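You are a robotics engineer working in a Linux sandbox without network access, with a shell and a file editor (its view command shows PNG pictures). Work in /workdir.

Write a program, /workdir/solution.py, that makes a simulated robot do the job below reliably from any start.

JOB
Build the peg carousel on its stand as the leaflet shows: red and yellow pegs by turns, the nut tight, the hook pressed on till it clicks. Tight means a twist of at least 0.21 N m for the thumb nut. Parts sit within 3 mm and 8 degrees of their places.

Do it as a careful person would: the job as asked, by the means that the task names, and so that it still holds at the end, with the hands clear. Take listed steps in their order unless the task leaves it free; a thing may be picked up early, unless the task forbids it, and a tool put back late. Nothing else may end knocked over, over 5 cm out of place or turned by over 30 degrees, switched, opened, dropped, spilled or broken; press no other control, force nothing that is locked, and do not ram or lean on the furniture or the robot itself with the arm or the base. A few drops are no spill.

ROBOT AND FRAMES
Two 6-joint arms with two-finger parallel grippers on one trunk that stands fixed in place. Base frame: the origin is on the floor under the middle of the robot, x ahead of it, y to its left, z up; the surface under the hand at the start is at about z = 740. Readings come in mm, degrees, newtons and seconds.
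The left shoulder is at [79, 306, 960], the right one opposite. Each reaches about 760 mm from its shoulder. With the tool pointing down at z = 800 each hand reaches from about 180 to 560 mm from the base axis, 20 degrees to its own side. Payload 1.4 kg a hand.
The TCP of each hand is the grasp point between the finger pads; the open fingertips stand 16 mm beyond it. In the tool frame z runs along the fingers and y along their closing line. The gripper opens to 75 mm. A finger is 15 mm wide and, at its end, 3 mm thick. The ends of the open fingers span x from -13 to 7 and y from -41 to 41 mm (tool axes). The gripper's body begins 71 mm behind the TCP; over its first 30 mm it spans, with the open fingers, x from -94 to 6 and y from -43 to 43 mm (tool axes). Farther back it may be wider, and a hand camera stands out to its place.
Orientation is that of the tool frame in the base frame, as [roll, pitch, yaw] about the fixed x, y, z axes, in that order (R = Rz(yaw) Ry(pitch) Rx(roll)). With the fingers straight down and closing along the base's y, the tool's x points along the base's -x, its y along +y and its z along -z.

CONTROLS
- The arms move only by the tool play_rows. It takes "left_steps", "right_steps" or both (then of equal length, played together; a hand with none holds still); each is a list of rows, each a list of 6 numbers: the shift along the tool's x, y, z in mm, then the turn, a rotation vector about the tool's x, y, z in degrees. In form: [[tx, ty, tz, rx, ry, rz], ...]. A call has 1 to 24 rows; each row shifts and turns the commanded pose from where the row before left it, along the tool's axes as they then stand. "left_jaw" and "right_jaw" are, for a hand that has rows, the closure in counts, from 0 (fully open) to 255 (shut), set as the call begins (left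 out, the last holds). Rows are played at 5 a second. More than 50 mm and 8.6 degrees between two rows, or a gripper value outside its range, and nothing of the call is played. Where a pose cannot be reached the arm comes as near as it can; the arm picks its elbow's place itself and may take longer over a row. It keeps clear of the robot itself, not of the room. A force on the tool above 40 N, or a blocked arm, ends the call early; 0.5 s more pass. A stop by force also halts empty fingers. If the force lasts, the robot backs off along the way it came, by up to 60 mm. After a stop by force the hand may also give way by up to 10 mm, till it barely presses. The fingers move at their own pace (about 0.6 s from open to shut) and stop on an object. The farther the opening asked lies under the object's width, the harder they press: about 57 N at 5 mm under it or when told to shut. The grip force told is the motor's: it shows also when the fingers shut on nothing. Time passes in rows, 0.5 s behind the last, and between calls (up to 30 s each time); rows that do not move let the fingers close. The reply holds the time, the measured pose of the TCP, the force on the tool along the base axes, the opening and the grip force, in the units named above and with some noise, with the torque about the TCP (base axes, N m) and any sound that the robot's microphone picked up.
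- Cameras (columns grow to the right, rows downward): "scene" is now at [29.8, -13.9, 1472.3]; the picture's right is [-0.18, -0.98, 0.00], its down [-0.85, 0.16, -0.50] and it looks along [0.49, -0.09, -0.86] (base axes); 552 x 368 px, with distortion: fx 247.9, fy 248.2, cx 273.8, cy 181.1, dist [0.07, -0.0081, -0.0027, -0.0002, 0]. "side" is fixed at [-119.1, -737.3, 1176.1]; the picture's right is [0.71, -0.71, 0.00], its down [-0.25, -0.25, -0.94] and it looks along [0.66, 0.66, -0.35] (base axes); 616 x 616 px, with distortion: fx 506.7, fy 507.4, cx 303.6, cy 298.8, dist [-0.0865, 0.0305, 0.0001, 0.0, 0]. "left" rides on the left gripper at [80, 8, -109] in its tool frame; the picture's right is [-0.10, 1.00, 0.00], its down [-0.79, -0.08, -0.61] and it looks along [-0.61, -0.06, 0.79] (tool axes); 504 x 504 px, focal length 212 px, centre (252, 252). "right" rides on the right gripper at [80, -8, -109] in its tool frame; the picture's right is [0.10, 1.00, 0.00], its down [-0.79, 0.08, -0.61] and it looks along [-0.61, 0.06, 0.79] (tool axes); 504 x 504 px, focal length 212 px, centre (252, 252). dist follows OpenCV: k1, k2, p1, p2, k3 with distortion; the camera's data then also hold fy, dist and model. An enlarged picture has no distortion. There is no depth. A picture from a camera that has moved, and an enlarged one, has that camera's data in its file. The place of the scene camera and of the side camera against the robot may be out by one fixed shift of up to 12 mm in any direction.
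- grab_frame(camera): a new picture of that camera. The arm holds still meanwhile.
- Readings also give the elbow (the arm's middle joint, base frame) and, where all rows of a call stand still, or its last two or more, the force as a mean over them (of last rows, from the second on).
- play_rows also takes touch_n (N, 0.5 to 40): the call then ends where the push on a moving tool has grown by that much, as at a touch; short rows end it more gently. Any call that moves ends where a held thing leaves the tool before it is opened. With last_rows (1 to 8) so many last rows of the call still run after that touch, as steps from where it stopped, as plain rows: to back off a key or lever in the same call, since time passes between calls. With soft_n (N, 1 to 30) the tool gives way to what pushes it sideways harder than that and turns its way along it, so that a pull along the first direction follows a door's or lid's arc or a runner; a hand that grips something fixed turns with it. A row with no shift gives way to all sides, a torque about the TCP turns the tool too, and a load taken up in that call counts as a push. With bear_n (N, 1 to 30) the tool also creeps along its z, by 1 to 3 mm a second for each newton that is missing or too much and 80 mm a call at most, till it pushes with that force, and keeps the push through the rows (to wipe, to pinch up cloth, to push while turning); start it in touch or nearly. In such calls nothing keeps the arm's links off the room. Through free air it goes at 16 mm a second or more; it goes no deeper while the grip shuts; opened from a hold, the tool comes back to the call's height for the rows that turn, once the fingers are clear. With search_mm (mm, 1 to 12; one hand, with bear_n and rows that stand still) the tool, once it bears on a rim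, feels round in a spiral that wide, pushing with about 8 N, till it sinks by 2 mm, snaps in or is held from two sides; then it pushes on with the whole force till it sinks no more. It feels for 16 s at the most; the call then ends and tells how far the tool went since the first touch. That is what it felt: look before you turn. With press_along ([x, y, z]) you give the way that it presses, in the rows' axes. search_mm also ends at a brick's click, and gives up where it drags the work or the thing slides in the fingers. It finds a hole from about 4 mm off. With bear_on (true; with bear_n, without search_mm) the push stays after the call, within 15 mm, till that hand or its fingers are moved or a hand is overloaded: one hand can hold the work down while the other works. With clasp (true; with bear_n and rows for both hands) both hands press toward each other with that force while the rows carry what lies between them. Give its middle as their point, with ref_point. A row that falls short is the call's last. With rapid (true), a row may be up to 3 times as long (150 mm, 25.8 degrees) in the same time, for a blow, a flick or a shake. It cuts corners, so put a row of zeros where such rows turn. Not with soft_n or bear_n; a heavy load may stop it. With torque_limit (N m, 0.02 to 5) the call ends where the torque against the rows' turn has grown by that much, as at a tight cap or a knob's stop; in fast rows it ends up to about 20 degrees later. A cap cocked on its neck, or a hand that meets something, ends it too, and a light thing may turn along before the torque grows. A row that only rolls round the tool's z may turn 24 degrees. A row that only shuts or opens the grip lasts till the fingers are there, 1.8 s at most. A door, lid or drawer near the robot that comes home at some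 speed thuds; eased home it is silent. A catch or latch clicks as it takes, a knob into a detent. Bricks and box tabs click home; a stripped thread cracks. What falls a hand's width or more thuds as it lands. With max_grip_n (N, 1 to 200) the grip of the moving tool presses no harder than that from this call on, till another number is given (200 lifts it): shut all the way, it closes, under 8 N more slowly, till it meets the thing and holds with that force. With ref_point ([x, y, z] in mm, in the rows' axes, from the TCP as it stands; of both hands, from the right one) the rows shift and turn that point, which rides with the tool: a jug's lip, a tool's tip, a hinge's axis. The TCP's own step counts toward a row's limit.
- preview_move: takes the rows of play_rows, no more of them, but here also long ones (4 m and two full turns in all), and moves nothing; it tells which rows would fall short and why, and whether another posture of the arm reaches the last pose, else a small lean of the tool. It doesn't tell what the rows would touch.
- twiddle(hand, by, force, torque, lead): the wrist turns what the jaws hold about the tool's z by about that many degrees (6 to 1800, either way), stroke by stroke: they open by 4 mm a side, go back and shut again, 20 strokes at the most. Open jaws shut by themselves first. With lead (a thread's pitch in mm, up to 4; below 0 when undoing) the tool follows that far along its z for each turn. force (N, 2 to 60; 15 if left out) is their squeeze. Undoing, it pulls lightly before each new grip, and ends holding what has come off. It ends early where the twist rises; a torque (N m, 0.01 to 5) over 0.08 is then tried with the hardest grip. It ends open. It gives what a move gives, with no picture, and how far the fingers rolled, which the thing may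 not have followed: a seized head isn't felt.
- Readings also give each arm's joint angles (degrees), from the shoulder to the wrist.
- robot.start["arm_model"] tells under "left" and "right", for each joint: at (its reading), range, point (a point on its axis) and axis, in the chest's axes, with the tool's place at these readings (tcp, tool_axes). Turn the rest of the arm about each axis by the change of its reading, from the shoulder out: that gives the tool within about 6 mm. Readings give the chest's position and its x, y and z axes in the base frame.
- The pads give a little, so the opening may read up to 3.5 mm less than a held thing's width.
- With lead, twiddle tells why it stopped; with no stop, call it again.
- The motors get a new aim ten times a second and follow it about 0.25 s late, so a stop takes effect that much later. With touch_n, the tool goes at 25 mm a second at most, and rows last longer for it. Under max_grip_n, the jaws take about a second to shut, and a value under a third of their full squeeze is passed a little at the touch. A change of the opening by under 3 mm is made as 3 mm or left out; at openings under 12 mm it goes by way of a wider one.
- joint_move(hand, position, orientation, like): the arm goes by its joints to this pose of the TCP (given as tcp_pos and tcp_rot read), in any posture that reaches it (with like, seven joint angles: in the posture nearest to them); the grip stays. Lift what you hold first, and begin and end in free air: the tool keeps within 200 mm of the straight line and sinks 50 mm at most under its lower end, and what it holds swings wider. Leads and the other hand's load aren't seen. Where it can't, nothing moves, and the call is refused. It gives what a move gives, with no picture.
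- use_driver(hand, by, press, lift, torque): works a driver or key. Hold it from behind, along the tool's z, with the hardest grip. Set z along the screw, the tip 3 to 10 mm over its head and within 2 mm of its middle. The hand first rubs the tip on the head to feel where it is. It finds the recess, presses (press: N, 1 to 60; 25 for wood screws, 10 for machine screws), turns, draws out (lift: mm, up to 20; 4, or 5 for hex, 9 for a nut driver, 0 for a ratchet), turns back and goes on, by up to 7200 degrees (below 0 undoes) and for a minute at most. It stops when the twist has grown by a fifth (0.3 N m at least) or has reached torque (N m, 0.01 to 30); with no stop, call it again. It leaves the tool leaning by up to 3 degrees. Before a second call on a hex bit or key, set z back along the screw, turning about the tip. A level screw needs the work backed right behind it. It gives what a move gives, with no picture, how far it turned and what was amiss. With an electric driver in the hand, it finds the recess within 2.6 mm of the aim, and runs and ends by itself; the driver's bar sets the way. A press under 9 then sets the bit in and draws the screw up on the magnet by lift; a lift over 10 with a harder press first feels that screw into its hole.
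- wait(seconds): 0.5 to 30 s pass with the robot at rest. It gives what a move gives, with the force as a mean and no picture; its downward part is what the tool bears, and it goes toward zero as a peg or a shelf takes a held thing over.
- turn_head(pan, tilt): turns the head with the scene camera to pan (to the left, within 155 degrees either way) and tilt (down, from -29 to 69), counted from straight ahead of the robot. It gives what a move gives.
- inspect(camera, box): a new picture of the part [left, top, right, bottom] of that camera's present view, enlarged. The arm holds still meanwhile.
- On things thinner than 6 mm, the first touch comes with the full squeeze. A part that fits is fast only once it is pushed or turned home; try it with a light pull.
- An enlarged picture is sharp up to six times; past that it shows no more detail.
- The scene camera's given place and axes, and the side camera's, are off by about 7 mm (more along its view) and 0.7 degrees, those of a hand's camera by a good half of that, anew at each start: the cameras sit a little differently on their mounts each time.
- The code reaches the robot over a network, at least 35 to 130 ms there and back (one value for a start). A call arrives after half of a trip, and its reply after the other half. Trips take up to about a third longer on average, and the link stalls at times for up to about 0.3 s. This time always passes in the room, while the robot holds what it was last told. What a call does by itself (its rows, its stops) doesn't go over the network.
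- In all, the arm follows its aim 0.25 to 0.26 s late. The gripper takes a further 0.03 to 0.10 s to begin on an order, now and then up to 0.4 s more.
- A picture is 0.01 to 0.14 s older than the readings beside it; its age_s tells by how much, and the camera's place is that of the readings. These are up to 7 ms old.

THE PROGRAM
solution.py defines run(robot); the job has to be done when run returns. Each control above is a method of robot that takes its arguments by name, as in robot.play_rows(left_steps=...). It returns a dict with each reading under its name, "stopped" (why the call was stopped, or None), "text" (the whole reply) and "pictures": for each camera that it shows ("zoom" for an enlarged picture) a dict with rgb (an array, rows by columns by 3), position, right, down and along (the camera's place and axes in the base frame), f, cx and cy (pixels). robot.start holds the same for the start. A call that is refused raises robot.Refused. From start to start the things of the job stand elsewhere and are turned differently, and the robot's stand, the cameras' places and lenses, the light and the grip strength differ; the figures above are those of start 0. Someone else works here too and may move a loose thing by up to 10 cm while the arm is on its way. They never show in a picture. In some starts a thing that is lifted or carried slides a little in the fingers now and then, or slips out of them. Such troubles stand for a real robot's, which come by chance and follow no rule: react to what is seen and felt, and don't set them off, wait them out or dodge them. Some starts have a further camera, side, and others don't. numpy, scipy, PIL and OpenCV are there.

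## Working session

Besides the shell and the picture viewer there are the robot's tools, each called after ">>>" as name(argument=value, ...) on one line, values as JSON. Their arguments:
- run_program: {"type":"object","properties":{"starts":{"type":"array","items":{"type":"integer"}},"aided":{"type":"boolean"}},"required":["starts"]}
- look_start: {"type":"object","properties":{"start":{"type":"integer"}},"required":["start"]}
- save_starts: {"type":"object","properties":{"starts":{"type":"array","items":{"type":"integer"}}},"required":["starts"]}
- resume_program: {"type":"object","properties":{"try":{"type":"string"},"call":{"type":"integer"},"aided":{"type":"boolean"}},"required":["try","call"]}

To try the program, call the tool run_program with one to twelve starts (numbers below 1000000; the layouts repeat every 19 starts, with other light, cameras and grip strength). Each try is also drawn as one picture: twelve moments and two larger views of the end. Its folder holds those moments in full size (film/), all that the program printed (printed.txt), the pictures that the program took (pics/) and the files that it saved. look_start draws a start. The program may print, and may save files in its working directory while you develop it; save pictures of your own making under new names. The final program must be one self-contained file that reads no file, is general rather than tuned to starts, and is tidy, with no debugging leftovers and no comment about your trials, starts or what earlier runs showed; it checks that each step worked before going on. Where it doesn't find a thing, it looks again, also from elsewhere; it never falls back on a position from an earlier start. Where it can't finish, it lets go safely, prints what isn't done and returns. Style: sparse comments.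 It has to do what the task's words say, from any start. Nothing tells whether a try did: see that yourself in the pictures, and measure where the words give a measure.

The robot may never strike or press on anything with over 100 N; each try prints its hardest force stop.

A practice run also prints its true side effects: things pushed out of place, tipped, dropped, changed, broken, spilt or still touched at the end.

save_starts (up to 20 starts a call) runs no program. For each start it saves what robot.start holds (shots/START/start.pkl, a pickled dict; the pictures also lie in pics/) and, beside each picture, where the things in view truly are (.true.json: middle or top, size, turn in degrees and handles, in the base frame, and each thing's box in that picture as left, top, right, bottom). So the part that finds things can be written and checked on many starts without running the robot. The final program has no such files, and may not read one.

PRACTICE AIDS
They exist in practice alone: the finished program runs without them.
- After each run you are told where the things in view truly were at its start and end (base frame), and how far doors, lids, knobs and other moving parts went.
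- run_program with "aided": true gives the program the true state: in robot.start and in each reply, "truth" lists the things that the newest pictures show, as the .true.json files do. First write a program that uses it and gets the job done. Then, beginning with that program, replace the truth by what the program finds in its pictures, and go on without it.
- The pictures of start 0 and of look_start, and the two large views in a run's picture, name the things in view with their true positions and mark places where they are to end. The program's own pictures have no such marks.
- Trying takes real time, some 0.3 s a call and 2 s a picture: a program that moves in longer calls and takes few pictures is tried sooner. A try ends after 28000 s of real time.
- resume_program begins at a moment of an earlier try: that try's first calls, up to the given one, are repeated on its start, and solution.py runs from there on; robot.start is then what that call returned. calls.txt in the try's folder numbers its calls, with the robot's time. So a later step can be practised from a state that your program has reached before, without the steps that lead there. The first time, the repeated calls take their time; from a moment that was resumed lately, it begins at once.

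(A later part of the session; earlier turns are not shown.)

```bash
cd /workdir; cat src/i_see.py src/j_skill.py
```

```text
# ---------------------------------------------------------------- looking and moving

PARK = {hand: np.array([side * 95, -10, 105, 80, 0, 0.0]) for hand, side in zip(HANDS, (1, -1))}
LIFTS = [np.zeros(6)] + [a * np.array(v) for a in (5, 10, 16, 24, 34) for v in ((0, -1, 0, 0.6, 0, 0), (0, -1.9, 1.5, 0.4, 0, 0))]


class Trouble(Exception):
    """A step didn't work out."""


def ease(s):
    s = np.clip(s, 0, 1)
    return s * s * (3 - 2 * s)


class Worker:
    """Surveys the table, looks with the hands and moves them about."""

    def __init__(self, robot):
        self.rig = Rig(robot)
        self.arms = self.rig.arms
        self.world = self.planner = self.scene = None
        self.rng = np.random.default_rng(1)

    def begin(self):
        for hand, arm in self.arms.items():
            arm.follow(np.linspace(arm.q, PARK[hand], 17)[1:])
        for pan, tilt in ((0, 57), (20, 52), (-20, 52), (0, 45), (0, 65)):
            self.rig.call('turn_head', pan=pan, tilt=tilt)
            height, width = self.rig.robot.start['pictures']['scene']['rgb'].shape[:2]
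            self.frame = np.array([width, height])
            wide = self.rig.picture('scene', [0, 0, width, height])
            kit = find_kit(wide, 749.0)
            if kit is not None:
                break
        else:
            raise Trouble('the stand was not found')
        self.rig.kit = kit
        self.scene = View(wide, inv(kit) @ camera_pose(wide))
        white_balance(self.scene)
        self.survey()
        for arm in self.arms.values():
            self.calibrate(arm)

    def scene_view(self):
        """An enlarged picture of the whole work area from the head."""
        wide = self.rig.picture('scene', [0, 0, *self.frame])
        uv = View(wide, self.scene.T).pixel(block(WORK_X, WORK_Y, (TABLE_Z, 80)))
        low, high, tile = np.maximum(uv.min(0), 0), np.minimum(uv.max(0), self.frame), np.array([120, 80])
        counts = np.ceil((high - low - tile) / (tile - 15)).astype(int) + 1
        corners = [np.linspace(a, b, n).astype(int) for a, b, n in zip(low, high - tile, counts)]
        tiles = [self.rig.picture('scene', [x, y, x + tile[0], y + tile[1]]) for x in corners[0] for y in corners[1]]
        view = View(mosaic(wide, tiles), self.scene.T, self.scene.gains)
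        white_balance(view)
        others = self.world.bodies()[2:] if self.world else []
        fit_camera(view, [(STAND, STILL)], others, inv(view.T)[:3, 3], [(view.T, spread(8, 1))], [10, 6, 3, 2, 2])
        self.scene = view
        return view

    def survey(self):
        """Park the hands, check what is built and find all loose parts."""
        for arm in self.arms.values():
            self.park(arm)
        view = self.scene_view()
        clutter, hidden = find_clutter(view)
        if self.world is None:
            self.world = World(self.rig.kit, clutter)
            self.planner = Planner(self.arms, self.world)
        world, before = self.world, self.world.parts
        world.parts = [p for p in before if p.place]
        self.fit_hub([view], [8, 4, 2])
        world.parts = [p for p in world.parts if self.sits([view], p)]
        hidden |= ~area_mask(view, WORK_X, WORK_Y, (TABLE_Z, 40))
        for kind, count in COUNTS.items():
            found = find_parts(view, kind, count - sum(p.kind == kind for p in world.parts), world.bodies(), hidden)
            for part in found:
                part.tries = max([p.tries for p in before if p.kind == kind and not p.place] + [0])
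            world.parts += found
        note('survey', [(p.kind, p.centre.round().tolist()) for p in world.parts if not p.place], view=view, bodies=world.bodies())  #DBG

    def sits(self, views, part):
        """Whether a part that was put in its place is seen there."""
        px = window(views[0], part.centre, 1)[2]
        T, _, support = fit_body(views, part.shape, part.T, [(part.T, spread(1.5, 3))],
                                 np.clip(np.array([4, 2]) * px, 2.5, 16), self.world.bodies(part))
        off = offset_from(T, part.T, part.shape.centre)
        note('sits', part.place, off, support)  #DBG
        return support[0] > 0.35 and np.linalg.norm(off[:3]) < 4.5

    def refit(self, part, views, info):
        """Fit a part's pose anew, if the views show it well enough."""
        px = window(views[-1], part.centre, 1)[2]
        T, _, support = fit_body(views, part.shape, part.T, [(part.T, info)],
                                 np.clip(np.array([4, 2, 1]) * px, 2.5, 20), self.world.bodies(part))
        note('refit', part.kind, support, offset_from(T, part.T, part.shape.centre), view=views[-1], bodies=[(part.shape, T)])  #DBG
        if support[0] > 0.4:
            part.T = T
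        return support[0] > 0.4

    def fit_hub(self, views, reaches):
        world = self.world
        others = [b for b in world.bodies() if b[0] is not HUB]
        T, _, support = fit_body(views, HUB, world.hub, [(STILL, spread([1.5, 1.5, 0.05], [0.05, 0.05, 4]))], reaches, others)
        if support[0] > 0.4:
            world.move_hub(T)
        note('hub', to_vec(T), support)  #DBG

    # ---- hand cameras

    def hand_view(self, arm, box=None):
        bodies = gripper_bodies(STILL, arm.width)
        return View(self.rig.picture(arm.hand, box), arm.tool() @ arm.mount, arm.gains,
                    [(shape, inv(arm.mount) @ T) for shape, T in bodies])

    def zoom(self, arm, wide, points, least=110):
        """An enlarged picture of some points that a wide one shows."""
        uv = np.clip(wide.pixel(points), 0, wide.w)
        size = int(np.clip(np.ptp(uv, axis=0).max() + 16, least, wide.w))
        corner = np.clip((uv.min(0) + uv.max(0) - size) / 2, 0, wide.w - size).astype(int)
        return self.hand_view(arm, [*corner, *(corner + size)])

    def look(self, arm):
        """A wide picture from a hand. The stand in it tells where the hand truly is."""
        kit, world = self.rig.kit, self.world
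        covariance = arm.cal.expect(arm.q, kit)
        view = self.hand_view(arm)
        arm.gains = white_balance(view)
        expected, sigma = view.T, np.sqrt(np.diag(covariance))
        doubt = view.f * (np.linalg.norm(sigma[:3]) / 200 + np.radians(np.linalg.norm(sigma[3:])))
        reaches = [r for r in (22, 14, 9) if r < 2 * doubt] + [6, 4, 2.5]
        blind = view.blind
        view.blind = blind + ([(arm.held.shape, inv(arm.grip @ arm.mount))] if arm.held else [])
        best = (0.0, None, None)
        for attempt in range(14 if doubt > 12 else 5):
            if attempt == 1:
                covariance = arm.cal.expect(arm.q, kit, 2.0)
            jolt = self.rng.multivariate_normal(np.zeros(6), covariance) * (attempt > 1) * (1 + 0.05 * attempt)
            view.T = nudged(expected, jolt, arm.tool()[:3, 3])
            info, support, count = fit_camera(view, world.built(), [p.body for p in world.loose()], inv(arm.mount)[:3, 3],
                                              [(expected, np.linalg.inv(covariance))], reaches if attempt == 0 else [16, 10, 6, 4, 2.5])
            if count > 40 and support > best[0] - 0.02 * (attempt == 1):
                best = (support, view.T, info)
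            if best[0] > 0.68 or (count < 30 and doubt < 12):
                break
        view.located = best[0] > 0.5
        if view.located:
            arm.cal.learn(arm.q, kit, best[1] @ inv(arm.mount), best[2])
        view.T, view.blind = arm.tool() @ arm.mount, blind
        note('look', arm.hand, 'sup %.2f n %d tries %d doubt %.0f' % (best[0], count, attempt, doubt), offset_from(view.T, expected, inv(arm.mount)[:3, 3]), view=view, bodies=world.bodies())  #DBG
        return view

    def fit_mount(self, arm):
        """Find the camera's place on the hand from the fingers in its picture."""
        view = self.hand_view(arm, [162, 162, 342, 342])
        view.T, view.blind = arm.mount, []
        view.maps[DARK] = ramp(view.image.mean(2), *(np.percentile(view.image.mean(2), [60, 8]) @ [[0.7, 0.3], [0.3, 0.7]])).astype(np.float32)
        fingers = gripper_bodies(STILL, arm.width)[1:]
        _, support, _ = fit_camera(view, fingers, [], ORIGIN, [(arm.mount, spread([2.5, 2.5, 5], 0.3, arm.mount))], [32, 24, 14, 8, 4, 3])
        note('mount', arm.hand, to_vec(inv(arm.mount) @ view.T), '%.2f' % support, view=view, bodies=fingers)  #DBG
        if support > 0.7:
            arm.mount = view.T
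        return support > 0.7

    def outlook(self, arm, spot, distance, tilt, roll=0.0):
        """The joints at which a hand's camera looks at a spot, or None."""
        way = spot - apply(inv(self.rig.kit), ARM_BASE[arm.hand])
        R = rot(EZ, np.degrees(np.arctan2(way[1], way[0]))) @ rot(EY, -tilt) @ DOWN @ rot(EZ, roll)
        q, margin = arm.joints(pose(R, spot - R @ arm.mount[:3, 2] * distance))
        return q if margin > 3 and self.room(arm, q[None])[0] > 14 else None

    def calibrate(self, arm):
        side = 1 if arm.hand == 'left' else -1
        if arm.width < 74:
            arm.jaw(75)
        for x, y, tilt in ((-70, 510, -5), (-120, 500, -15), (20, 520, 0), (-70, 560, 10), (190, 250, 5)):
            q = self.outlook(arm, np.array([x, side * y, TABLE_Z]), 190, tilt)
            if q is not None:
                self.travel(arm, q)
                if self.fit_mount(arm):
                    break
        located = 0
        for y, distance, tilt, roll in ((40, 230, 5, 0), (130, 190, 25, 60), (130, 190, 10, -60), (0, 170, 30, 0), (200, 200, 0, 0), (0, 260, 15, 0)):
            q = self.outlook(arm, np.array([-30, side * y, 40]), distance, tilt, roll)
            if q is not None and located < 3:
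                self.travel(arm, q)
                located += self.look(arm).located
        if not located:
            raise Trouble(f'the {arm.hand} camera does not find the stand')
        self.park(arm)

    # ---- free motion

    def room(self, arm, path):
        """The room that a hand and its load have at joint positions."""
        T, cloud, other = arm.tool(path), self.world.cloud(), self.arms[OTHER[arm.hand]]
        cloud = np.r_[cloud, gripper_cloud(other.tool(), other.width)]
        room = [gripper_room(T, arm.width, cloud), floor_room(T, arm.width), self.world.wrist_room(arm.hand, path)]
        if arm.held:
            X = T @ inv(arm.grip)
            P = apply(X, arm.held.shape.corners)
            room += [part_room(arm.held.kind, X, cloud), (P[..., 2] - floor_height(P)).min(1)]
        return np.min(room, 0)

    def way(self, arm, start, goal):
        """The joint path with the least lift that has room, and by how much it falls short of that."""
        s = np.linspace(0, 1, 160)[:, None]
        best = (NEVER, None)
        for lift in LIFTS:
            along = ease((s - 0.12) / 0.76) if lift.any() else s
            path = start + (goal - start) * along + lift * ease(np.minimum(s, 1 - s) / 0.3)
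            path = np.clip(path, np.minimum(LOW, np.minimum(start, goal)), np.maximum(HIGH, np.maximum(start, goal)))
            T = fk(arm.hand, path)
            step = to_vec(inv(T[:-1]) @ T[1:])
            length = np.r_[0, np.cumsum(np.maximum(np.linalg.norm(step[:, :3], axis=1), 5.5 * np.linalg.norm(step[:, 3:], axis=1)))]

            def at(distances):
                return np.array([np.interp(distances, length, joint) for joint in path.T]).T

            d = np.linspace(0, length[-1], int(length[-1] / 12) + 2)
            room = self.room(arm, at(d))
            short = (np.minimum(14, np.minimum(room[0] + 0.2 * d, room[-1] + 0.2 * d[::-1]) - 1.5) - room).max()
            if short < best[0]:
                count = int(length[-1] / 30) + 3
                u = np.arange(1, count + 1) / count
                best = (short, at(length[-1] * (0.45 * u + 0.55 * ease(u))))
            if short <= 0:
                break
        return best

    def travel(self, arm, goal):
        if np.abs(goal - arm.q).max() < 0.3:
            return
        short, path = self.way(arm, arm.q, goal)
        for middle in ((0.0, 95.0, 60.0), (-20.0, 110.0, 60.0), (10.0, 60.0, 70.0)) if short > 0 else ():
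            via = np.r_[(arm.q[0] + goal[0]) / 2, middle, 0, (arm.q[5] + goal[5]) / 2]
            first, second = self.way(arm, arm.q, via), self.way(arm, via, goal)
            if short > 0 and max(first[0], second[0]) < short and self.room(arm, via[None])[0] > 14:
                short, path = max(first[0], second[0]), np.r_[first[1], second[1]]
        note('travel', arm.hand, len(path), '%.1f' % short, goal.round())  #DBG
        if short > 9:
            raise Trouble('no free way')
        stopped = arm.follow(np.r_[path, path[-1:]])
        if stopped:
            raise Trouble(stopped)

    def park(self, arm):
        if np.abs(arm.q - PARK[arm.hand]).max() > 4:
            self.travel(arm, PARK[arm.hand])


# ---------------------------------------------------------------- picking and placing

MATE = {'arm': (0, 0, -10.4), 'red': (0, 0, -50), 'yellow': (0, 0, -50), 'cover': (0, 0, 0), 'nut': (0, 0, 0), 'hook': (0, 0, 0)}
ENTRY = {'arm': 10.4, 'red': 50.2, 'yellow': 50.2, 'cover': STUD_TOP - STACK['cover'], 'nut': STUD_TOP - STACK['nut'],
         'hook': STUD_TOP - STACK['hook']}


class Handler(Worker):
    """Takes parts up and puts them down."""

    def examine(self, arm, part):
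        """Look closely at a loose part. Returns whether it was found."""
        wide = self.look(arm)
        box = part.centre + block(*[(-0.7, 0.7)] * 3) * (part.shape.radius * 0.8 + 18)
        view = self.zoom(arm, wide, np.r_[box, apply(part.T, part.shape.corners)])
        others = self.world.bodies(part)
        ignored = sum(silhouette(view, shape, M @ N) for shape, M, N in
                      [(shape, view.T, N) for shape, N in view.blind]
                      + [(shape, T, STILL) for shape, T in others if shape is not STAND and (shape.colour == COLOURS[part.kind]).any()]) > 0
        weight = evidence(view, COLOURS[part.kind], ignored)
        starts = [part.T] + guesses(view, part.kind, weight, part.centre)[:5]
        _, mean, support, found = best_pose(view, part.kind, weight, starts, others)
        note('examine', part.kind, 'mean %.2f sup %.2f' % (mean, support), offset_from(found.T, part.T, part.shape.centre), view=view, bodies=[found.body])  #DBG
        if mean < 0.2 or support < 0.45:
            return False
        part.T = nearest_twin(part.kind, found.T, part.T)
        return True

    def between_fingers(self, arm, part):
        """Whether a part still lies as it did, now that the open fingers stand round it."""
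        view = self.hand_view(arm, [132, 132, 372, 372])
        others = self.world.bodies(part)
        shown, whole = (visible_edges(view, part.shape, part.T, hiding, 9999)[1].sum() for hiding in (others, ()))
        return shown < max(0.5 * whole, 12) or self.refit(part, [view], spread(1.5, 2))

    def pick(self, part, leg):
        """Take a part up. Returns False if it lies otherwise than the plan had it."""
        arm, grasps = self.arms[leg.hand], GRASPS[part.kind]
        grasp, width = grasps.T[leg.g], grasps.width[leg.g]
        self.park(self.arms[OTHER[leg.hand]])
        if abs(arm.width - leg.opening - 14) > 3 and arm.width < 74:
            arm.jaw(leg.opening + 14)
        self.travel(arm, arm.joints(backed(part.T @ grasp, LOOK_BACK))[0])
        planned = part.T
        if not self.examine(arm, part):
            raise Trouble(f'a {part.kind} is not where it was')
        T = part.T @ grasp
        T = shifted(T, EZ * np.clip(0.8 - floor_room(T[None], leg.opening)[0], 0, 2.5))
        far, turn = gap(planned @ grasp, T)
        cost, opening = self.planner.access(T[None], np.array([width]), self.world.cloud(part))
        if far > 8 or turn > 12 or not np.isfinite(cost[0]) or arm.joints(T)[1] < 0:
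            note('replan', far, turn, cost)  #DBG
            return False
        arm.jaw(opening[0])
        arm.line(backed(T, 30), step=8)
        arm.line(T, step=5)
        left = arm.settle(T, near=(1.0, 1.0, 0.8), lean=1.2, tries=6)
        if not self.between_fingers(arm, part):
            arm.line(backed(arm.tool(), LOOK_BACK), step=8)
            return False
        arm.jaw(0, GRIP_FORCE)
        note('grip', part.kind, 'width %.1f of %.1f' % (arm.width, width), 'left %.1f' % left, offset_from(arm.tool(), T, ORIGIN))  #DBG
        if not width - 6 < arm.width < width + 6:
            arm.jaw(opening[0])
            arm.line(backed(arm.tool(), LOOK_BACK))
            raise Trouble(f'the fingers missed a {part.kind}')
        arm.grip = centred(inv(part.T) @ arm.tool(), grasp)
        arm.held, part.T = part, None
        arm.line(shifted(arm.tool(), EZ * 30), step=5)
        return True

    def see_held(self, arm, views):
        """Find how the part sits in the fingers."""
        part, tool = arm.held, arm.tool()
        if arm.width < 4:
            raise Trouble(f'a {part.kind} slipped out')
        T = tool @ inv(arm.grip)
        px = window(views[-1], tool[:3, 3], 1)[2]
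        prior = [(T, spread([2.5, 1.0, 2.5], [1.5, 6, 1.5], tool))]
        found, _, support = fit_body(views, part.shape, T, prior, np.clip(np.array([6, 3, 1.5, 1]) * px, 2.5, 24))
        note('held', part.kind, support, to_vec(inv(tool) @ found @ arm.grip), view=views[-1], bodies=[(part.shape, found)])  #DBG
        arm.grip = inv(found) @ tool
        return support[0]

    def release(self, arm, T, place=None):
        part = arm.held
        arm.jaw(arm.width + 9)
        part.T, part.place, arm.held = T, place, None
        arm.line(backed(arm.tool(), LOOK_BACK - 10), step=7)

    def put_down(self, arm, target):
        """Lay the held part on the mat."""
        self.travel(arm, arm.joints(shifted(target, EZ * 25) @ arm.grip)[0])
        self.see_held(arm, [self.look(arm)])
        arm.line(shifted(target, EZ * 0.5) @ arm.grip, step=4)
        self.release(arm, target)

    def socket(self, place):
        """The part that takes a peg, or None where the hub does."""
        return next((p for p in self.world.parts if place[0] in ('red', 'yellow') and p.place == ('arm', place[1])), None)

    def seat(self, place, seat):
        """Where a pose on the ideal carousel lies on the real one."""
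        base = self.socket(place)
        return (base.T @ inv(PLACES['arm'][base.place][0]) if base else self.world.hub) @ seat

    def sight(self, arm, place, seat):
        """Look at the held part and at its place. Returns the tool's pose for the part to sit there."""
        part, base = arm.held, self.socket(place)
        wide = self.look(arm)
        mouth = apply(self.seat(place, seat), MATE[part.kind]) + EZ * ENTRY[part.kind]
        around = np.array([apply(arm.tool() @ inv(arm.grip), MATE[part.kind]), mouth, arm.tool()[:3, 3]])[:, None] + block(*[(-20, 20)] * 3)
        near = self.zoom(arm, wide, np.r_[around.reshape(-1, 3), apply(self.world.hub, HUB.corners) if part.kind == 'arm' else around[0]])
        self.see_held(arm, [wide, near])
        for view in (wide, near):
            view.blind = view.blind + [(part.shape, inv(arm.grip @ arm.mount))]
        if base:
            self.refit(base, [wide, near], spread([0.7, 1.5, 0.5], [0.5, 0.5, 1.5], base.T))
        else:
            self.fit_hub([wide, near], [6, 4, 2.5])
        return self.seat(place, seat) @ arm.grip

    def insert(self, arm, place, seat):
        """Bring the held part over its place and lower it in."""
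        kind = arm.held.kind
        self.travel(arm, arm.joints(shifted(self.seat(place, seat), EZ * HOVER[kind]) @ arm.grip)[0])
        for attempt in range(8):
            target = self.sight(arm, place, seat)
            point = apply(inv(arm.grip), MATE[kind])
            above = shifted(target, EZ * (ENTRY[kind] + 2.5))
            arm.line(above, step=4)
            left = arm.settle(above, point, near=(*[SLACK[kind]] * 2, 1.0), lean=0.7)
            e0 = offset_from(arm.tool(), above, point)  #DBG
            arm.line(shifted(target, EZ * (ENTRY[kind] - 8)), step=1.7, free=False)
            high = offset_from(arm.tool(), target, point)
            note('enter', place, 'left %.1f' % left, e0, high, arm.force)  #DBG
            if high[2] < ENTRY[kind] - 3:
                arm.line(shifted(target, -EZ * 2.5), step=3, free=False)
                high = offset_from(arm.tool(), target, point)
                note('down', high, arm.force)  #DBG
                return high[2]
            arm.line(shifted(arm.tool(), EZ * 5), step=2)
        raise Trouble(f'a {kind} does not go in')

    def bear(self, arm, point, forces):
        """Bear down with a point of the tool, with each of some forces in turn."""
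        lead = arm.lead(arm.q, point, 1.0)
        return arm.play([arm.q + lead * f + np.where(lead > 0, arm.lag[1], arm.lag[0]) * np.minimum(np.abs(lead) * f, 1) for f in forces])


SLACK = {'arm': 0.35, 'red': 0.7, 'yellow': 0.7, 'cover': 0.45, 'nut': 0.45, 'hook': 0.4}
GRIP_FORCE = 40


def centred(grip, planned):
    """A grip as the closing fingers leave it: square to them and in their middle."""
    R = swing(grip[:3, 1], planned[:3, 1]) @ grip[:3, :3]
    return pose(R, grip[:3, 3] + planned[:3, 1] * (planned[:3, 1] @ (planned[:3, 3] - grip[:3, 3])))


def nearest_twin(kind, T, like):
    """Of the poses that look the same as T, the one nearest to another."""
    twins = {'arm': [0], 'hook': [0], 'red': [0, 180], 'yellow': [0, 180]}.get(kind, np.arange(360))
    twins = T @ pose(rot(EZ, np.array(twins, float)))
    return twins[np.einsum('nij,ij->n', twins[:, :3, :3], like[:3, :3]).argmax()]
```

```bash
cd /workdir; cat src/k_fasten.py dev/xp.py dev/exp7.py dev/exp8.py dev/mk.sh dev/lib.py dev/p1.py dev/p3.py
```

```text
# ---------------------------------------------------------------- the nut and the hook

PITCH, TWIST = 1.5, 0.29


def nut_grip(tilt):
    """A grip that keeps the fingertips above the nut's underside."""
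    R = rot(EY, tilt) @ DOWN
    return pose(R, [0, 0, 2.2 + 6 * abs(R[2, 0])] - R @ [1, 0, TIP])


class Fitter(Handler):
    """Screws the nut down and presses the hook home."""

    def best_stroke(self):
        """The hand and grip that turn the nut farthest in one go, with the first and the last angle."""
        yaws, cloud, best = np.arange(-360.0, 360, 5), self.world.cloud(), (0, None)
        for arm in self.arms.values():
            for tilt in np.arange(-45, 46, 5):
                T = self.world.hub @ pose(rot(EZ, yaws), EZ * STACK['nut']) @ nut_grip(tilt)
                q, margin = arm.joints(T)
                fine = (margin > 5) & (arm.joints(shifted(T, 40 * EZ))[1] > 0) & (self.world.wrist_room(arm.hand, q) > 15)
                if fine.any():
                    fine[fine] = gripper_room(shifted(T[fine], 6 * EZ), 46, cloud) > 3
                    ends = np.flatnonzero(np.diff(np.r_[0, fine, 0])).reshape(-1, 2)
                    for first, last in ends:
                        worth = min(yaws[last - 1] - yaws[first], 190) - abs(tilt)
                        best = max(best, (worth, (arm, nut_grip(tilt), yaws[last - 1], yaws[first])), key=lambda b: b[0])
        if best[1] is None:
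            raise Trouble('no hand can turn the nut')
        return best[1]

    def nut_height(self, arm, nut):
        wide = self.look(arm)
        near = self.zoom(arm, wide, nut.centre + block(*[(-18, 18)] * 3))
        if not self.refit(nut, [near], spread([1, 1, 3], 1)):
            raise Trouble('the nut is not seen on the stud')
        nut.T = pose(self.world.hub[:3, :3], nut.T[:3, 3])
        return nut.T[2, 3] - STACK['nut']

    def tighten(self, nut):
        """Run the nut down with a light grip, then twist it tight in small steps."""
        arm, grip, first, last = self.best_stroke()
        note('stroke', arm.hand, to_vec(grip), first, last)  #DBG
        self.park(self.arms[OTHER[arm.hand]])

        def at(yaws, sink=0.0):
            return shifted(nut.T @ pose(rot(EZ, yaws)) @ grip, np.multiply.outer(-np.asarray(sink), EZ))

        def sweep(a, b):
            return np.linspace(a, b, int(abs(b - a) / 8) + 2)[1:]

        arm.jaw(46)
        self.travel(arm, arm.joints(at(first, -30))[0])
        self.nut_height(arm, nut)
        arm.line(at(first), step=5)
        force, before = 40, np.inf
        for stroke in range(60):
            gap_left = self.nut_height(arm, nut)
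            firm = gap_left < 0.8 or (gap_left < 1.6 and before - gap_left < 0.15)
            before = gap_left
            arm.settle(at(first), near=(1.0, 1.0, 0.7), lean=1.0)
            e0 = offset_from(arm.tool(), at(first), ORIGIN)  #DBG
            arm.jaw(0, force if firm else 10)
            note('regrip', 'gap %.2f' % gap_left, firm, e0, offset_from(arm.tool(), at(first), ORIGIN), arm.width, arm.squeeze)  #DBG
            if firm:
                twist, end = self.twist(arm, at, first, last)
                if twist >= TWIST:
                    arm.jaw(46)
                    arm.line(shifted(arm.tool(), 30 * EZ), step=6)
                    return
                force = min(force + 10, 80) if twist > 0.12 else force
            else:
                end = max(last, first - max(gap_left - 0.2, 0.5) / PITCH * 360)
                yaws = sweep(first, end)
                path = arm.joints(at(yaws, (first - yaws) / 360 * PITCH))[0]
                arm.follow([q + arm.lead(q, ORIGIN, 2.0) for q in path], free=False)
                note('turned', first - end, offset_from(arm.tool(), at(end), ORIGIN), arm.force, arm.moment, arm.width)  #DBG
            arm.jaw(46)
            arm.follow(arm.joints(at(sweep(end, first), -1.0))[0])
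        raise Trouble('the nut does not get tight')

    def twist(self, arm, at, yaw, last):
        """Turn the gripped nut step by step. Returns the twist that it stood, beyond the wrist's friction, and the angle."""
        felt, most = [0.0, 0.0], 0.0
        while yaw > last + 3 and most < TWIST and most - max(felt[-4:]) < 0.08:
            yaw = max(yaw - (10 if max(felt[-2:]) < 0.1 and len(felt) > 4 else 3.5), last)
            arm.follow([arm.joints(at(yaw))[0]], free=False)
            felt.append(arm.moment[2] - WRIST_FRICTION)
            most = max(most, np.mean(felt[-3:]))
            note('twist', yaw, '%.2f' % felt[-1], offset_from(arm.tool(), at(yaw), ORIGIN), arm.width)  #DBG
        return most, yaw

    def press_home(self, arm):
        """Press the held hook down till it clicks."""
        point, start = inv(arm.grip)[:3, 3], arm.q
        T0 = arm.tool()  #DBG
        for force in range(6, 34, 3):
            self.bear(arm, point, [force - 2, force - 1, force])
            note('press', force, offset_from(arm.tool(), T0, point), arm.force, arm.moment, self.rig.reply['text'][-200:].split('\n')[-1])  #DBG
            if 'click' in self.rig.reply['text']:
                break
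        self.bear(arm, point, [force * 0.6, force * 0.3, 0])
        return 'click' in self.rig.reply['text']


WRIST_FRICTION = 0.08


import pickle, traceback
np.set_printoptions(precision=2, suppress=True, linewidth=200)
_LOG = {'f': None, 'n': 0, 'rig': None}


def note(*a, view=None, bodies=()):
    if _LOG['f'] is None:
        _LOG['f'] = open('out.txt', 'w')
    tag = ''
    if view is not None:
        _LOG['n'] += 1
        tag = ' [v%03d]' % _LOG['n']
        im = np.clip(view.rgb, 0, 255).astype(np.uint8)[..., ::-1].copy()
        names = {id(s): k for k, s in dict(SHAPES, STAND=STAND, HUB=HUB, PALM=PALM, F1=FINGERS[1], F0=FINGERS[-1]).items()}
        pickle.dump(dict(jpg=cv2.imencode('.jpg', im, [1, 96])[1], f=view.f, c=view.c, T=view.T, gains=view.gains,
                         blind=[(names[id(s)], T) for s, T in view.blind], bodies=[(names[id(s)], T) for s, T in bodies]),
                    open('v%03d.pkl' % _LOG['n'], 'wb'))
    rig = _LOG['rig']
    print('%d %.0fs' % (rig.count, getattr(rig, 'last', {}).get('time_s', 0)) if rig else '', *a, tag, file=_LOG['f'], flush=True)


_call = Rig.call


def _counted(self, name, **k):
    _LOG['rig'] = self
    self.count = getattr(self, 'count', 0) + 1
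    t0 = time.time()
    r = _call(self, name, **k)
    if 'c' not in _LOG:
        _LOG['c'] = open('calls.pkl', 'wb')
    pickle.dump(dict(n=self.count, name=name, k=k, t0=t0, t1=time.time(), aim={h: a.aim for h, a in self.arms.items()},
                     r={a: b for a, b in r.items() if a not in ('pictures', 'truth')}), _LOG['c'])
    _LOG['c'].flush()
    if 'left_tcp_pos' in r:
        self.last = r
    if r.get('stopped') or 'sound' in r.get('text', '').lower():
        note('!!', name, r.get('stopped'), [l for l in r['text'].split('\n') if 'sound' in l.lower()])
    return r


Rig.call = _counted


def save_state(w):
    st = dict(kit=w.rig.kit, frame=w.frame, scene=(w.scene.T, w.scene.gains), hub=w.world.hub, clutter=[s.points for s in w.world.clutter[:-1]],
              parts=[dict((k, v) for k, v in p.__dict__.items() if k != 'shape') for p in w.world.parts], count=w.rig.count,
              reply={k: v for k, v in w.rig.last.items() if k != 'pictures'},
              extra={k: v for k, v in w.__dict__.items() if isinstance(v, (int, float, bool, str, set))},
              arms={h: dict(cal=a.cal.__dict__, held=w.world.parts.index(a.held) if a.held else None,
                            rest={k: v for k, v in a.__dict__.items() if k not in ('cal', 'held', 'rig')}) for h, a in w.arms.items()})
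    pickle.dump(st, open('state%04d.pkl' % w.rig.count, 'wb'))
    note('STATE', w.rig.count)


def load_state(cls, robot, st):
    class Fake:
        start = dict(st['reply'], pictures={h: dict(right=EX, down=EY, along=EZ, position=ORIGIN) for h in HANDS})
    w = cls(Fake)
    w.rig.robot, w.rig.kit, w.frame, w.rig.count, w.rig.last = robot, st['kit'], st['frame'], st['count'], st['reply']
    w.__dict__.update(st['extra'])
    w.scene = type('S', (), dict(T=st['scene'][0], gains=st['scene'][1]))
    w.world = World(st['kit'], [Solid(p, PLAIN) for p in st['clutter']])
    w.world.hub = st['hub']
    w.planner = Planner(w.arms, w.world)
    for d in st['parts']:
        p = Part(d['kind'], d['T'], d.get('info'))
        p.__dict__.update(d)
        w.world.parts.append(p)
    for h, d in st['arms'].items():
        a = w.arms[h]
        a.__dict__.update(d['rest'])
        a.cal.__dict__.update(d['cal'])
        a.held = None if d['held'] is None else w.world.parts[d['held']]
    _LOG['rig'] = w.rig
    return w


def run(robot):
    try:
        w = Handler(robot)
        w.begin()
        for step in range(12):
            save_state(w)
            arms = [p for p in w.world.parts if p.kind == 'arm' and not p.place]
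            taken = [p.place for p in w.world.parts]
            names = [n for n in PLACES['arm'] if n not in taken]
            if not arms: break
            goals = np.array([w.world.hub @ PLACES['arm'][n][0] for n in names])
            t = time.process_time()
            legs = [(w.planner.route(p, goals), p) for p in arms[:3]]
            leg, part = min(legs, key=lambda l: l[0].cost)
            note('PLAN', part.centre.round(), leg.hand, '%.1f' % leg.cost, None if leg.goal is None else names[leg.goal], 'cpu %.1f' % (time.process_time() - t))
            if not np.isfinite(leg.cost): break
            arm = w.arms[leg.hand]
            try:
                if not w.pick(part, leg): continue
                if leg.goal is None:
                    w.put_down(arm, leg.target)
                else:
                    seat = PLACES['arm'][names[leg.goal]][0]
                    w.insert(arm, names[leg.goal], seat)
                    w.release(arm, w.world.hub @ seat, names[leg.goal])
            except Trouble as e:
                note('TROUBLE', e)
                if arm.held and arm.width > 4: break
                arm.held = None
                w.survey()
        w.survey()
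        save_state(w)
    except Exception:
        note(traceback.format_exc())


def fetch(w, kind, names=None):
    part = [p for p in w.world.parts if p.kind == kind and not p.place][0]
    taken = [p.place for p in w.world.parts]
    names = [n for n in PLACES[kind] if n not in taken]
    for _ in range(5):
        seats = [(n, T) for n in names for T in PLACES[kind][n]]
        leg = w.planner.route(part, np.array([w.world.hub @ T for n, T in seats]))
        note('PLAN', kind, part.centre.round(), leg.hand, '%.1f' % leg.cost, leg.goal)
        arm = w.arms[leg.hand]
        if not w.pick(part, leg): continue
        if leg.goal is None:
            w.put_down(arm, leg.target)
        else:
            return arm, *seats[leg.goal]


def run(robot):
    try:
        w = load_state(Fitter, robot, STATE)
        arm = w.arms['left']
        arm.squeeze = 10
        nut = arm.held
        w.release(arm, w.world.hub @ pose(None, EZ * 89), ('nut', 0))
        w.tighten(nut)
        save_state(w)
        arm, name, seat = fetch(w, 'hook')
        hook = arm.held
        w.insert(arm, name, seat)
        save_state(w)
        w.press_home(arm)
        w.release(arm, arm.tool() @ inv(arm.grip), name)
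        v = w.look(arm)
        w.refit(hook, [v, w.zoom(arm, v, apply(hook.T, hook.shape.corners))], spread(2, 3))
        note('hook', to_vec(hook.T))
        for kind in ('red', 'yellow') * 3:
            save_state(w)
            arm, name, seat = fetch(w, kind)
            w.insert(arm, name, seat)
            w.release(arm, w.seat(name, seat), name)
        w.survey()
    except Exception:
        note(traceback.format_exc())
#!/bin/bash
# mk.sh exp.py [state.pkl]: build solution.py from src + experiment
cd /workdir; cat src/[a-y]_*.py dev/xp.py $1 > solution.py
if [ -n "$2" ]; then python3 -c "
import base64,sys
print('STATE = pickle.loads(__import__(\"base64\").b64decode(%r))' % base64.b64encode(open('$2','rb').read()))" >> solution.py; fi
python3 -m py_compile solution.py
import glob,pickle,sys,json,os
for _f in sorted(glob.glob('/workdir/src/[a-y]_*.py')): exec(compile(open(_f).read(),_f,'exec'))
sys.path.insert(0,'/workdir/dev')
from mont import mont
np.set_printoptions(precision=2,suppress=True,linewidth=170)
I4=np.eye(4)
def draw(v,items,up=1,col=(255,0,255),others=()):
    im=cv2.resize(v.rgb[...,::-1].copy(),None,fx=up,fy=up,interpolation=cv2.INTER_CUBIC)
    for sh,T in items:
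        k,_=visible_edges(v,sh,T,others,900)
        for p in v.pixel(apply(T,sh.P[k])): cv2.circle(im,tuple(np.int32(np.round(((p+.5)*up-.5)*16))),10,col,-1,cv2.LINE_AA,4)
    return im
def pics(run):
    L=pickle.load(open(f'/workdir/runs/{run}/log.pkl','rb'));out=[];last=L[0][2]
    for n,(name,k,r) in enumerate(L):
        if 'left_tcp_pos' in r: last=r
        if name in('inspect','grab_frame'): out.append((n,name,k['camera'],list(r['pictures'].values())[0],last))
    return out,L[0][2]
def load(s):
    o=pickle.load(open(sorted(glob.glob(f'/workdir/runs/01[12]_start{s}/out.pkl'))[-1],'rb'));K=find_kit(o['all'],749)
    m=mosaic(o['all'],[t for b,t in o['tiles']]);v=View(m,inv(K)@camera_pose(m));g=white_balance(v)
    H,sup,c=fit_camera(v,[(STAND,I4),(HUB,I4)],[],inv(v.T)[:3,3],[(v.T,spread(8,1))],[10,6,3,2,2])
    return o,K,v,sup
HUBS={0:(560,-100),1:(510,-100),8:(510,-100),2:(560,0),9:(560,0),12:(560,0),16:(560,0),3:(510,0),4:(510,50),6:(510,50),7:(510,50),11:(510,50),5:(460,200),10:(510,-50),18:(510,-50),13:(510,100),14:(560,-50),15:(510,150),17:(410,250)}
NAMES={'carousel arm':'arm','hub cover':'cover','red hanging peg':'red','yellow hanging peg':'yellow','thumb nut':'nut','swivel hook':'hook'}
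def survey(s):
    o,K,v,sup=load(s);sol,cov=find_clutter(v)
    ign=cov|~area_mask(v,WORK_X,WORK_Y,(TABLE_Z,40))
    known=[(STAND,I4),(HUB,I4)];parts=[]
    for kind in ('cover','hook','red','yellow','nut','arm'):
        f=find_parts(v,kind,COUNTS[kind],known,ign);parts+=f;known+=[p.body for p in f]
    return o,K,v,sol,parts
def nominal_mount(hand):
    s = 1 if hand == 'left' else -1
    along = unit([-80, -8 * s, 103.6]);right = unit(np.cross(EZ, along)) * -1
    return pose(np.c_[right, np.cross(along, right), along], [80, 8 * s, -109])
def note(*a,**k): pass
SH=dict(SHAPES,STAND=STAND,HUB=HUB,PALM=PALM,F1=FINGERS[1],F0=FINGERS[-1])
def rundir(s,n=None): return sorted(glob.glob(f'/workdir/runs/{"%03d"%n if n else "*"}_start{s}'))[-1]
def getview(d,n):
    o=pickle.load(open(f'{d}/v{n:03d}.pkl','rb'));rgb=cv2.imdecode(o['jpg'],1)[...,::-1].copy()
    v=View(dict(rgb=rgb,f=o['f'],cx=o['c'][0]+.5,cy=o['c'][1]+.5),o['T'],o['gains'],[(SH[k],T) for k,T in o['blind']])
    return v,[(SH[k],T) for k,T in o['bodies']]
def calls(d):
    out=[]
    with open(d+'/calls.pkl','rb') as f:
        while True:
            try: out.append(pickle.load(f))
            except EOFError: return out
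import time;t=time.time()
exec(open('/workdir/dev/lib.py').read());print('load',time.time()-t,{k:len(g.T) for k,g in GRASPS.items()},{k:len(SKINS[s]) for k,s in SHAPES.items()},len(SKINS[STAND]))
class FA:
    def __init__(s,h,K): s.h=h;s.K=K
    def joints(s,T): return ik(s.h,s.K@T)
def world(s):
    K,parts,cl=pickle.load(open('/workdir/dev/worlds.pkl','rb'))[s];K=pose(None,[*HUBS[s],749])
    w=World(K,[Solid(c,PLAIN) for c in cl]);w.parts=[Part(*p) for p in parts]
    class R: arms={h:FA(h,K) for h in HANDS}
    return w,Planner(R.arms,w)
NO=np.zeros((0,4))
if __name__=='__main__':
  for s in map(int,sys.argv[1:]):
    w,P=world(s);out=[];t=time.time();G={}
    for p in w.parts:
        c=P.costs(p,p.T[None],30,ghosts=NO)[0]+GRASPS[p.kind].cost
        if p.kind not in G: G[p.kind]=np.array([P.costs(p,X[:1] if p.kind in('cover','nut') and 0 else X,HOVER[p.kind]).min(0) for X in PLACES[p.kind].values()])
        d=(G[p.kind]+c).min((1,2))
        out.append(f'{p.kind[:3]} {c.min():.1f}:'+','.join('%.0f'%x if x<99 else '-' for x in d))
    print(s,'%.1fs'%(time.time()-t),' | '.join(out))
exec(open('/workdir/dev/p1.py').read().split("if __name__")[0])
def note(*a,**k): print('   ',*a)
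def way(p):
    R=p.T[:3,:3]
    return 'up' if R[2,2]>.85 else 'DOWN' if R[2,2]<-.85 else 'side' if abs(R[2,2])<.4 else 'lean'
for s in map(int,sys.argv[1:] or range(19)):
    w,P=world(s);out=[];t=time.time()
    for p in w.parts:
        c=P.takes(p,w.cloud(p)).min();c3=P.takes(p,np.r_[w.cloud(p),CAROUSELS[p.kind]]).min() if np.hypot(*p.centre[:2])<260 else c
        if c3>3.2:
            c2=P.takes(p,w.cloud(*w.parts)).min()
            out.append(f'{p.kind}{p.centre.round().astype(int).tolist()} {way(p)} now {c:.1f} alone {c2:.1f} later {c3:.1f}')
            if c2>99:
                t1=time.time();plan_drag(P,p);print('    %.1fs'%(time.time()-t1))
    print(s,'%.0fs'%(time.time()-t),HUBS[s],' | '.join(out))
```

View /workdir/start0/pics/000_scene.png

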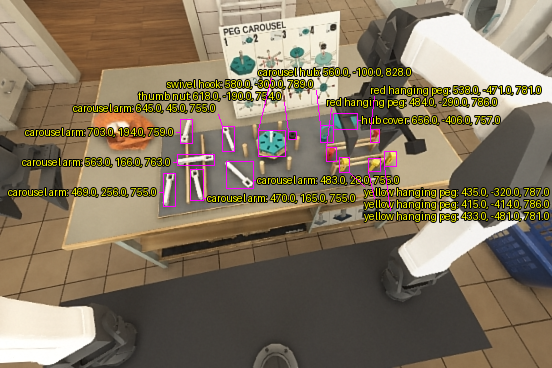

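```bash
cd /workdir; ls runs | tr '\n' ' '; ls runs/020_start5 | head -30 | tr '\n' ' '; tail -30 runs/020_start5/out.txt | cut -c1-200; cat dev/v.py dev/c.py dev/sub.py dev/s3.py
```

```text
002_start0 003_start0 004_start1 005_start0 005_start1 006_start0 006_start1 006_start4 007_start0 007_start1 008_start0 009_start0 010_start17 011_start0 011_start1 011_start10 011_start11 011_start2 011_start3 011_start4 011_start5 011_start6 011_start7 011_start8 011_start9 012_start11 012_start12 012_start13 012_start14 012_start15 012_start16 012_start17 012_start18 012_start3 012_start6 012_start9 013_start5 014_start0 014_start5 015_start5 016_start5 017_start5 018_start5 019_start5 020_start5 calls.pkl calls.txt film film.png out.txt pics printed.txt solution.py state0488.pkl v001.pkl v002.pkl v003.pkl v004.pkl v005.pkl v006.pkl 471 703s twist 70.0 0.27 [0.14 1.   1.28 0.18 0.02 2.65] 27.8 
472 704s twist 66.0 0.26 [-0.67  0.08  1.29  0.01  0.13  2.25] 27.9 
473 705s twist 62.0 0.23 [-0.79  0.08  1.19  0.01  0.32  1.65] 27.9 
474 706s twist 58.0 0.18 [-0.54  0.42  1.3  -0.03  0.07  1.45] 27.7 
475 706s twist 54.0 0.11 [-0.2   0.58  1.4   0.45 -0.22  0.75] 27.4 
476 707s twist 50.0 0.12 [-0.07  1.6   1.55  0.52  0.21  1.56] 27.3 
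477 708s twist 46.0 0.32 [ 0.52  1.39  1.56  0.4  -0.09  2.15] 27.3 
478 709s twist 42.0 0.24 [-0.24  0.8   1.64  0.24  0.11  2.45] 27.6 
479 709s twist 38.0 0.29 [-1.36  0.23  1.43  0.14  0.5   1.65] 27.8 
480 710s twist 34.0 0.27 [-1.73 -0.55  1.66  0.14  0.39  1.35] 27.9 
481 711s twist 30.0 0.20 [-1.77 -0.5   1.54  0.15  0.35  1.15] 27.9 
482 712s twist 26.0 0.17 [-0.58  0.24  1.7   0.1   0.03  0.55] 27.6 
483 712s twist 22.0 0.15 [-0.32  0.52  1.89  0.15  0.04  0.75] 27.4 
484 713s twist 18.0 0.23 [-0.08  0.75  1.77  0.1  -0.22  1.65] 27.3 
485 714s twist 14.0 0.32 [-0.35  1.26  1.55 -0.43 -0.    2.69] 27.4 
486 715s twist 10.0 0.35 [0.   2.23 1.33 0.39 0.1  2.85] 27.6 
488 718s STATE 488 
488 718s PLAN hook [  39. -123.    7.] left inf None 
488 718s Traceback (most recent call last):
  File "solution.py", line 2039, in run
    arm, name, seat = fetch(w, 'hook')
                      ~~~~~^^^^^^^^^^^
  File "solution.py", line 2023, in fetch
    if not w.pick(part, leg): continue
           ~~~~~~^^^^^^^^^^^
  File "solution.py", line 1700, in pick
    if abs(arm.width - leg.opening - 14) > 3 and arm.width < 74:
           ~~~~~~~~~~^~~~~~~~~~~~~
TypeError: unsupported operand type(s) for -: 'float' and 'NoneType'
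 
# v.py START[:RUN] cols size n n n ... (negative n: no overlay)
exec(open('/workdir/dev/lib.py').read().replace("'/workdir/src/[a-y]_*.py'","'/workdir/src/[a-f]_*.py'"))
a=sys.argv[1].split(':');d=rundir(a[0],int(a[1]) if len(a)>1 else None);ims=[]
for n in map(int,sys.argv[4:]):
    v,b=getview(d,abs(n));ims.append(draw(v,b if n>0 else [],2 if v.w<600 and int(sys.argv[3])>600 else 1))
mont(ims,int(sys.argv[2]),'/workdir/pics/m.png',int(sys.argv[3]),sys.argv[4:])
# c.py START[:RUN] first last : joint aims and readings per call
exec(open('/workdir/dev/lib.py').read().replace("'/workdir/src/[a-y]_*.py'","'/workdir/src/[a-b]_*.py'").replace("SH=dict","#"))
a=sys.argv[1].split(':');C=calls(rundir(a[0],int(a[1]) if len(a)>1 else None));prev=None
for c in C:
    if 'left_tcp_pos' not in c['r']: continue
    for h in HANDS:
        if h+'_steps' in c['k'] and int(sys.argv[2])<=c['n']<=int(sys.argv[3]):
            q=ik(h,read_pose(c['r'],h))[0];aim=ik(h,c['aim'][h])[0];p=prev or c
            print(c['n'],h[0],len(c['k'][h+'_steps']),'daim',aim-ik(h,p['aim'][h])[0],'dq',q-ik(h,read_pose(p['r'],h))[0],'lag',aim-q,'F',c['r'][h+'_contact_force'],c['r'][h+'_width'],q.round() if c['n']==int(sys.argv[2]) else '')
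    prev=c
def sub(p,a,b,n=1):
    p='/workdir/'+p;s=open(p).read(); assert s.count(a)>=1,(p,a); open(p,'w').write(s.replace(a,b) if n==0 else s.replace(a,b,n))
exec(open('/workdir/dev/lib.py').read())
if __name__=='__main__':
  ims=[];W={}
  for s in map(int,sys.argv[1:] or range(19)):
    t=time.time();o,K,v,sol,parts=survey(s);t=time.time()-t
    tr={}
    for x in (o['truth'] or [])+o['start']['truth']:
        if x['name'] in NAMES and all(np.linalg.norm(np.array(x['centre'])-y)>3 for y in tr.get(NAMES[x['name']],[])): tr.setdefault(NAMES[x['name']],[]).append(np.array(x['centre']))
    off=np.array([*HUBS[s],749.]);bad=[];E=[]
    for p in parts:
        d=min((p.centre+off-c for c in tr.get(p.kind,[off*9])),key=np.linalg.norm);E.append(np.linalg.norm(d))
        if E[-1]>3.5 or p.seen[0]<.45 or p.seen[1]<.6: bad.append(f'{p.kind}{p.centre[:2].round()} d{d.round(0)} m{p.seen[0]:.2f} s{p.seen[1]:.2f}')
    print(s,len(parts),'%.1fs med %.1f'%(t,np.median(E)),'|'.join(bad))
    W[s]=(K,[(p.kind,p.T,p.info) for p in parts],[x.points for x in sol])
    uv=v.pixel(block((-215,260),(-420,430),(0,40)));lo=np.maximum(uv.min(0),0).astype(int);hi=uv.max(0).astype(int)
    v.rgb=np.clip(v.rgb,0,255).astype(np.uint8)
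    cv2.imwrite(f'pics/det{s}.png',draw(v,[p.body for p in parts],2)[lo[1]*2:hi[1]*2,lo[0]*2:hi[0]*2])
  if len(W)==19: pickle.dump(W,open('dev/worlds.pkl','wb'))
```

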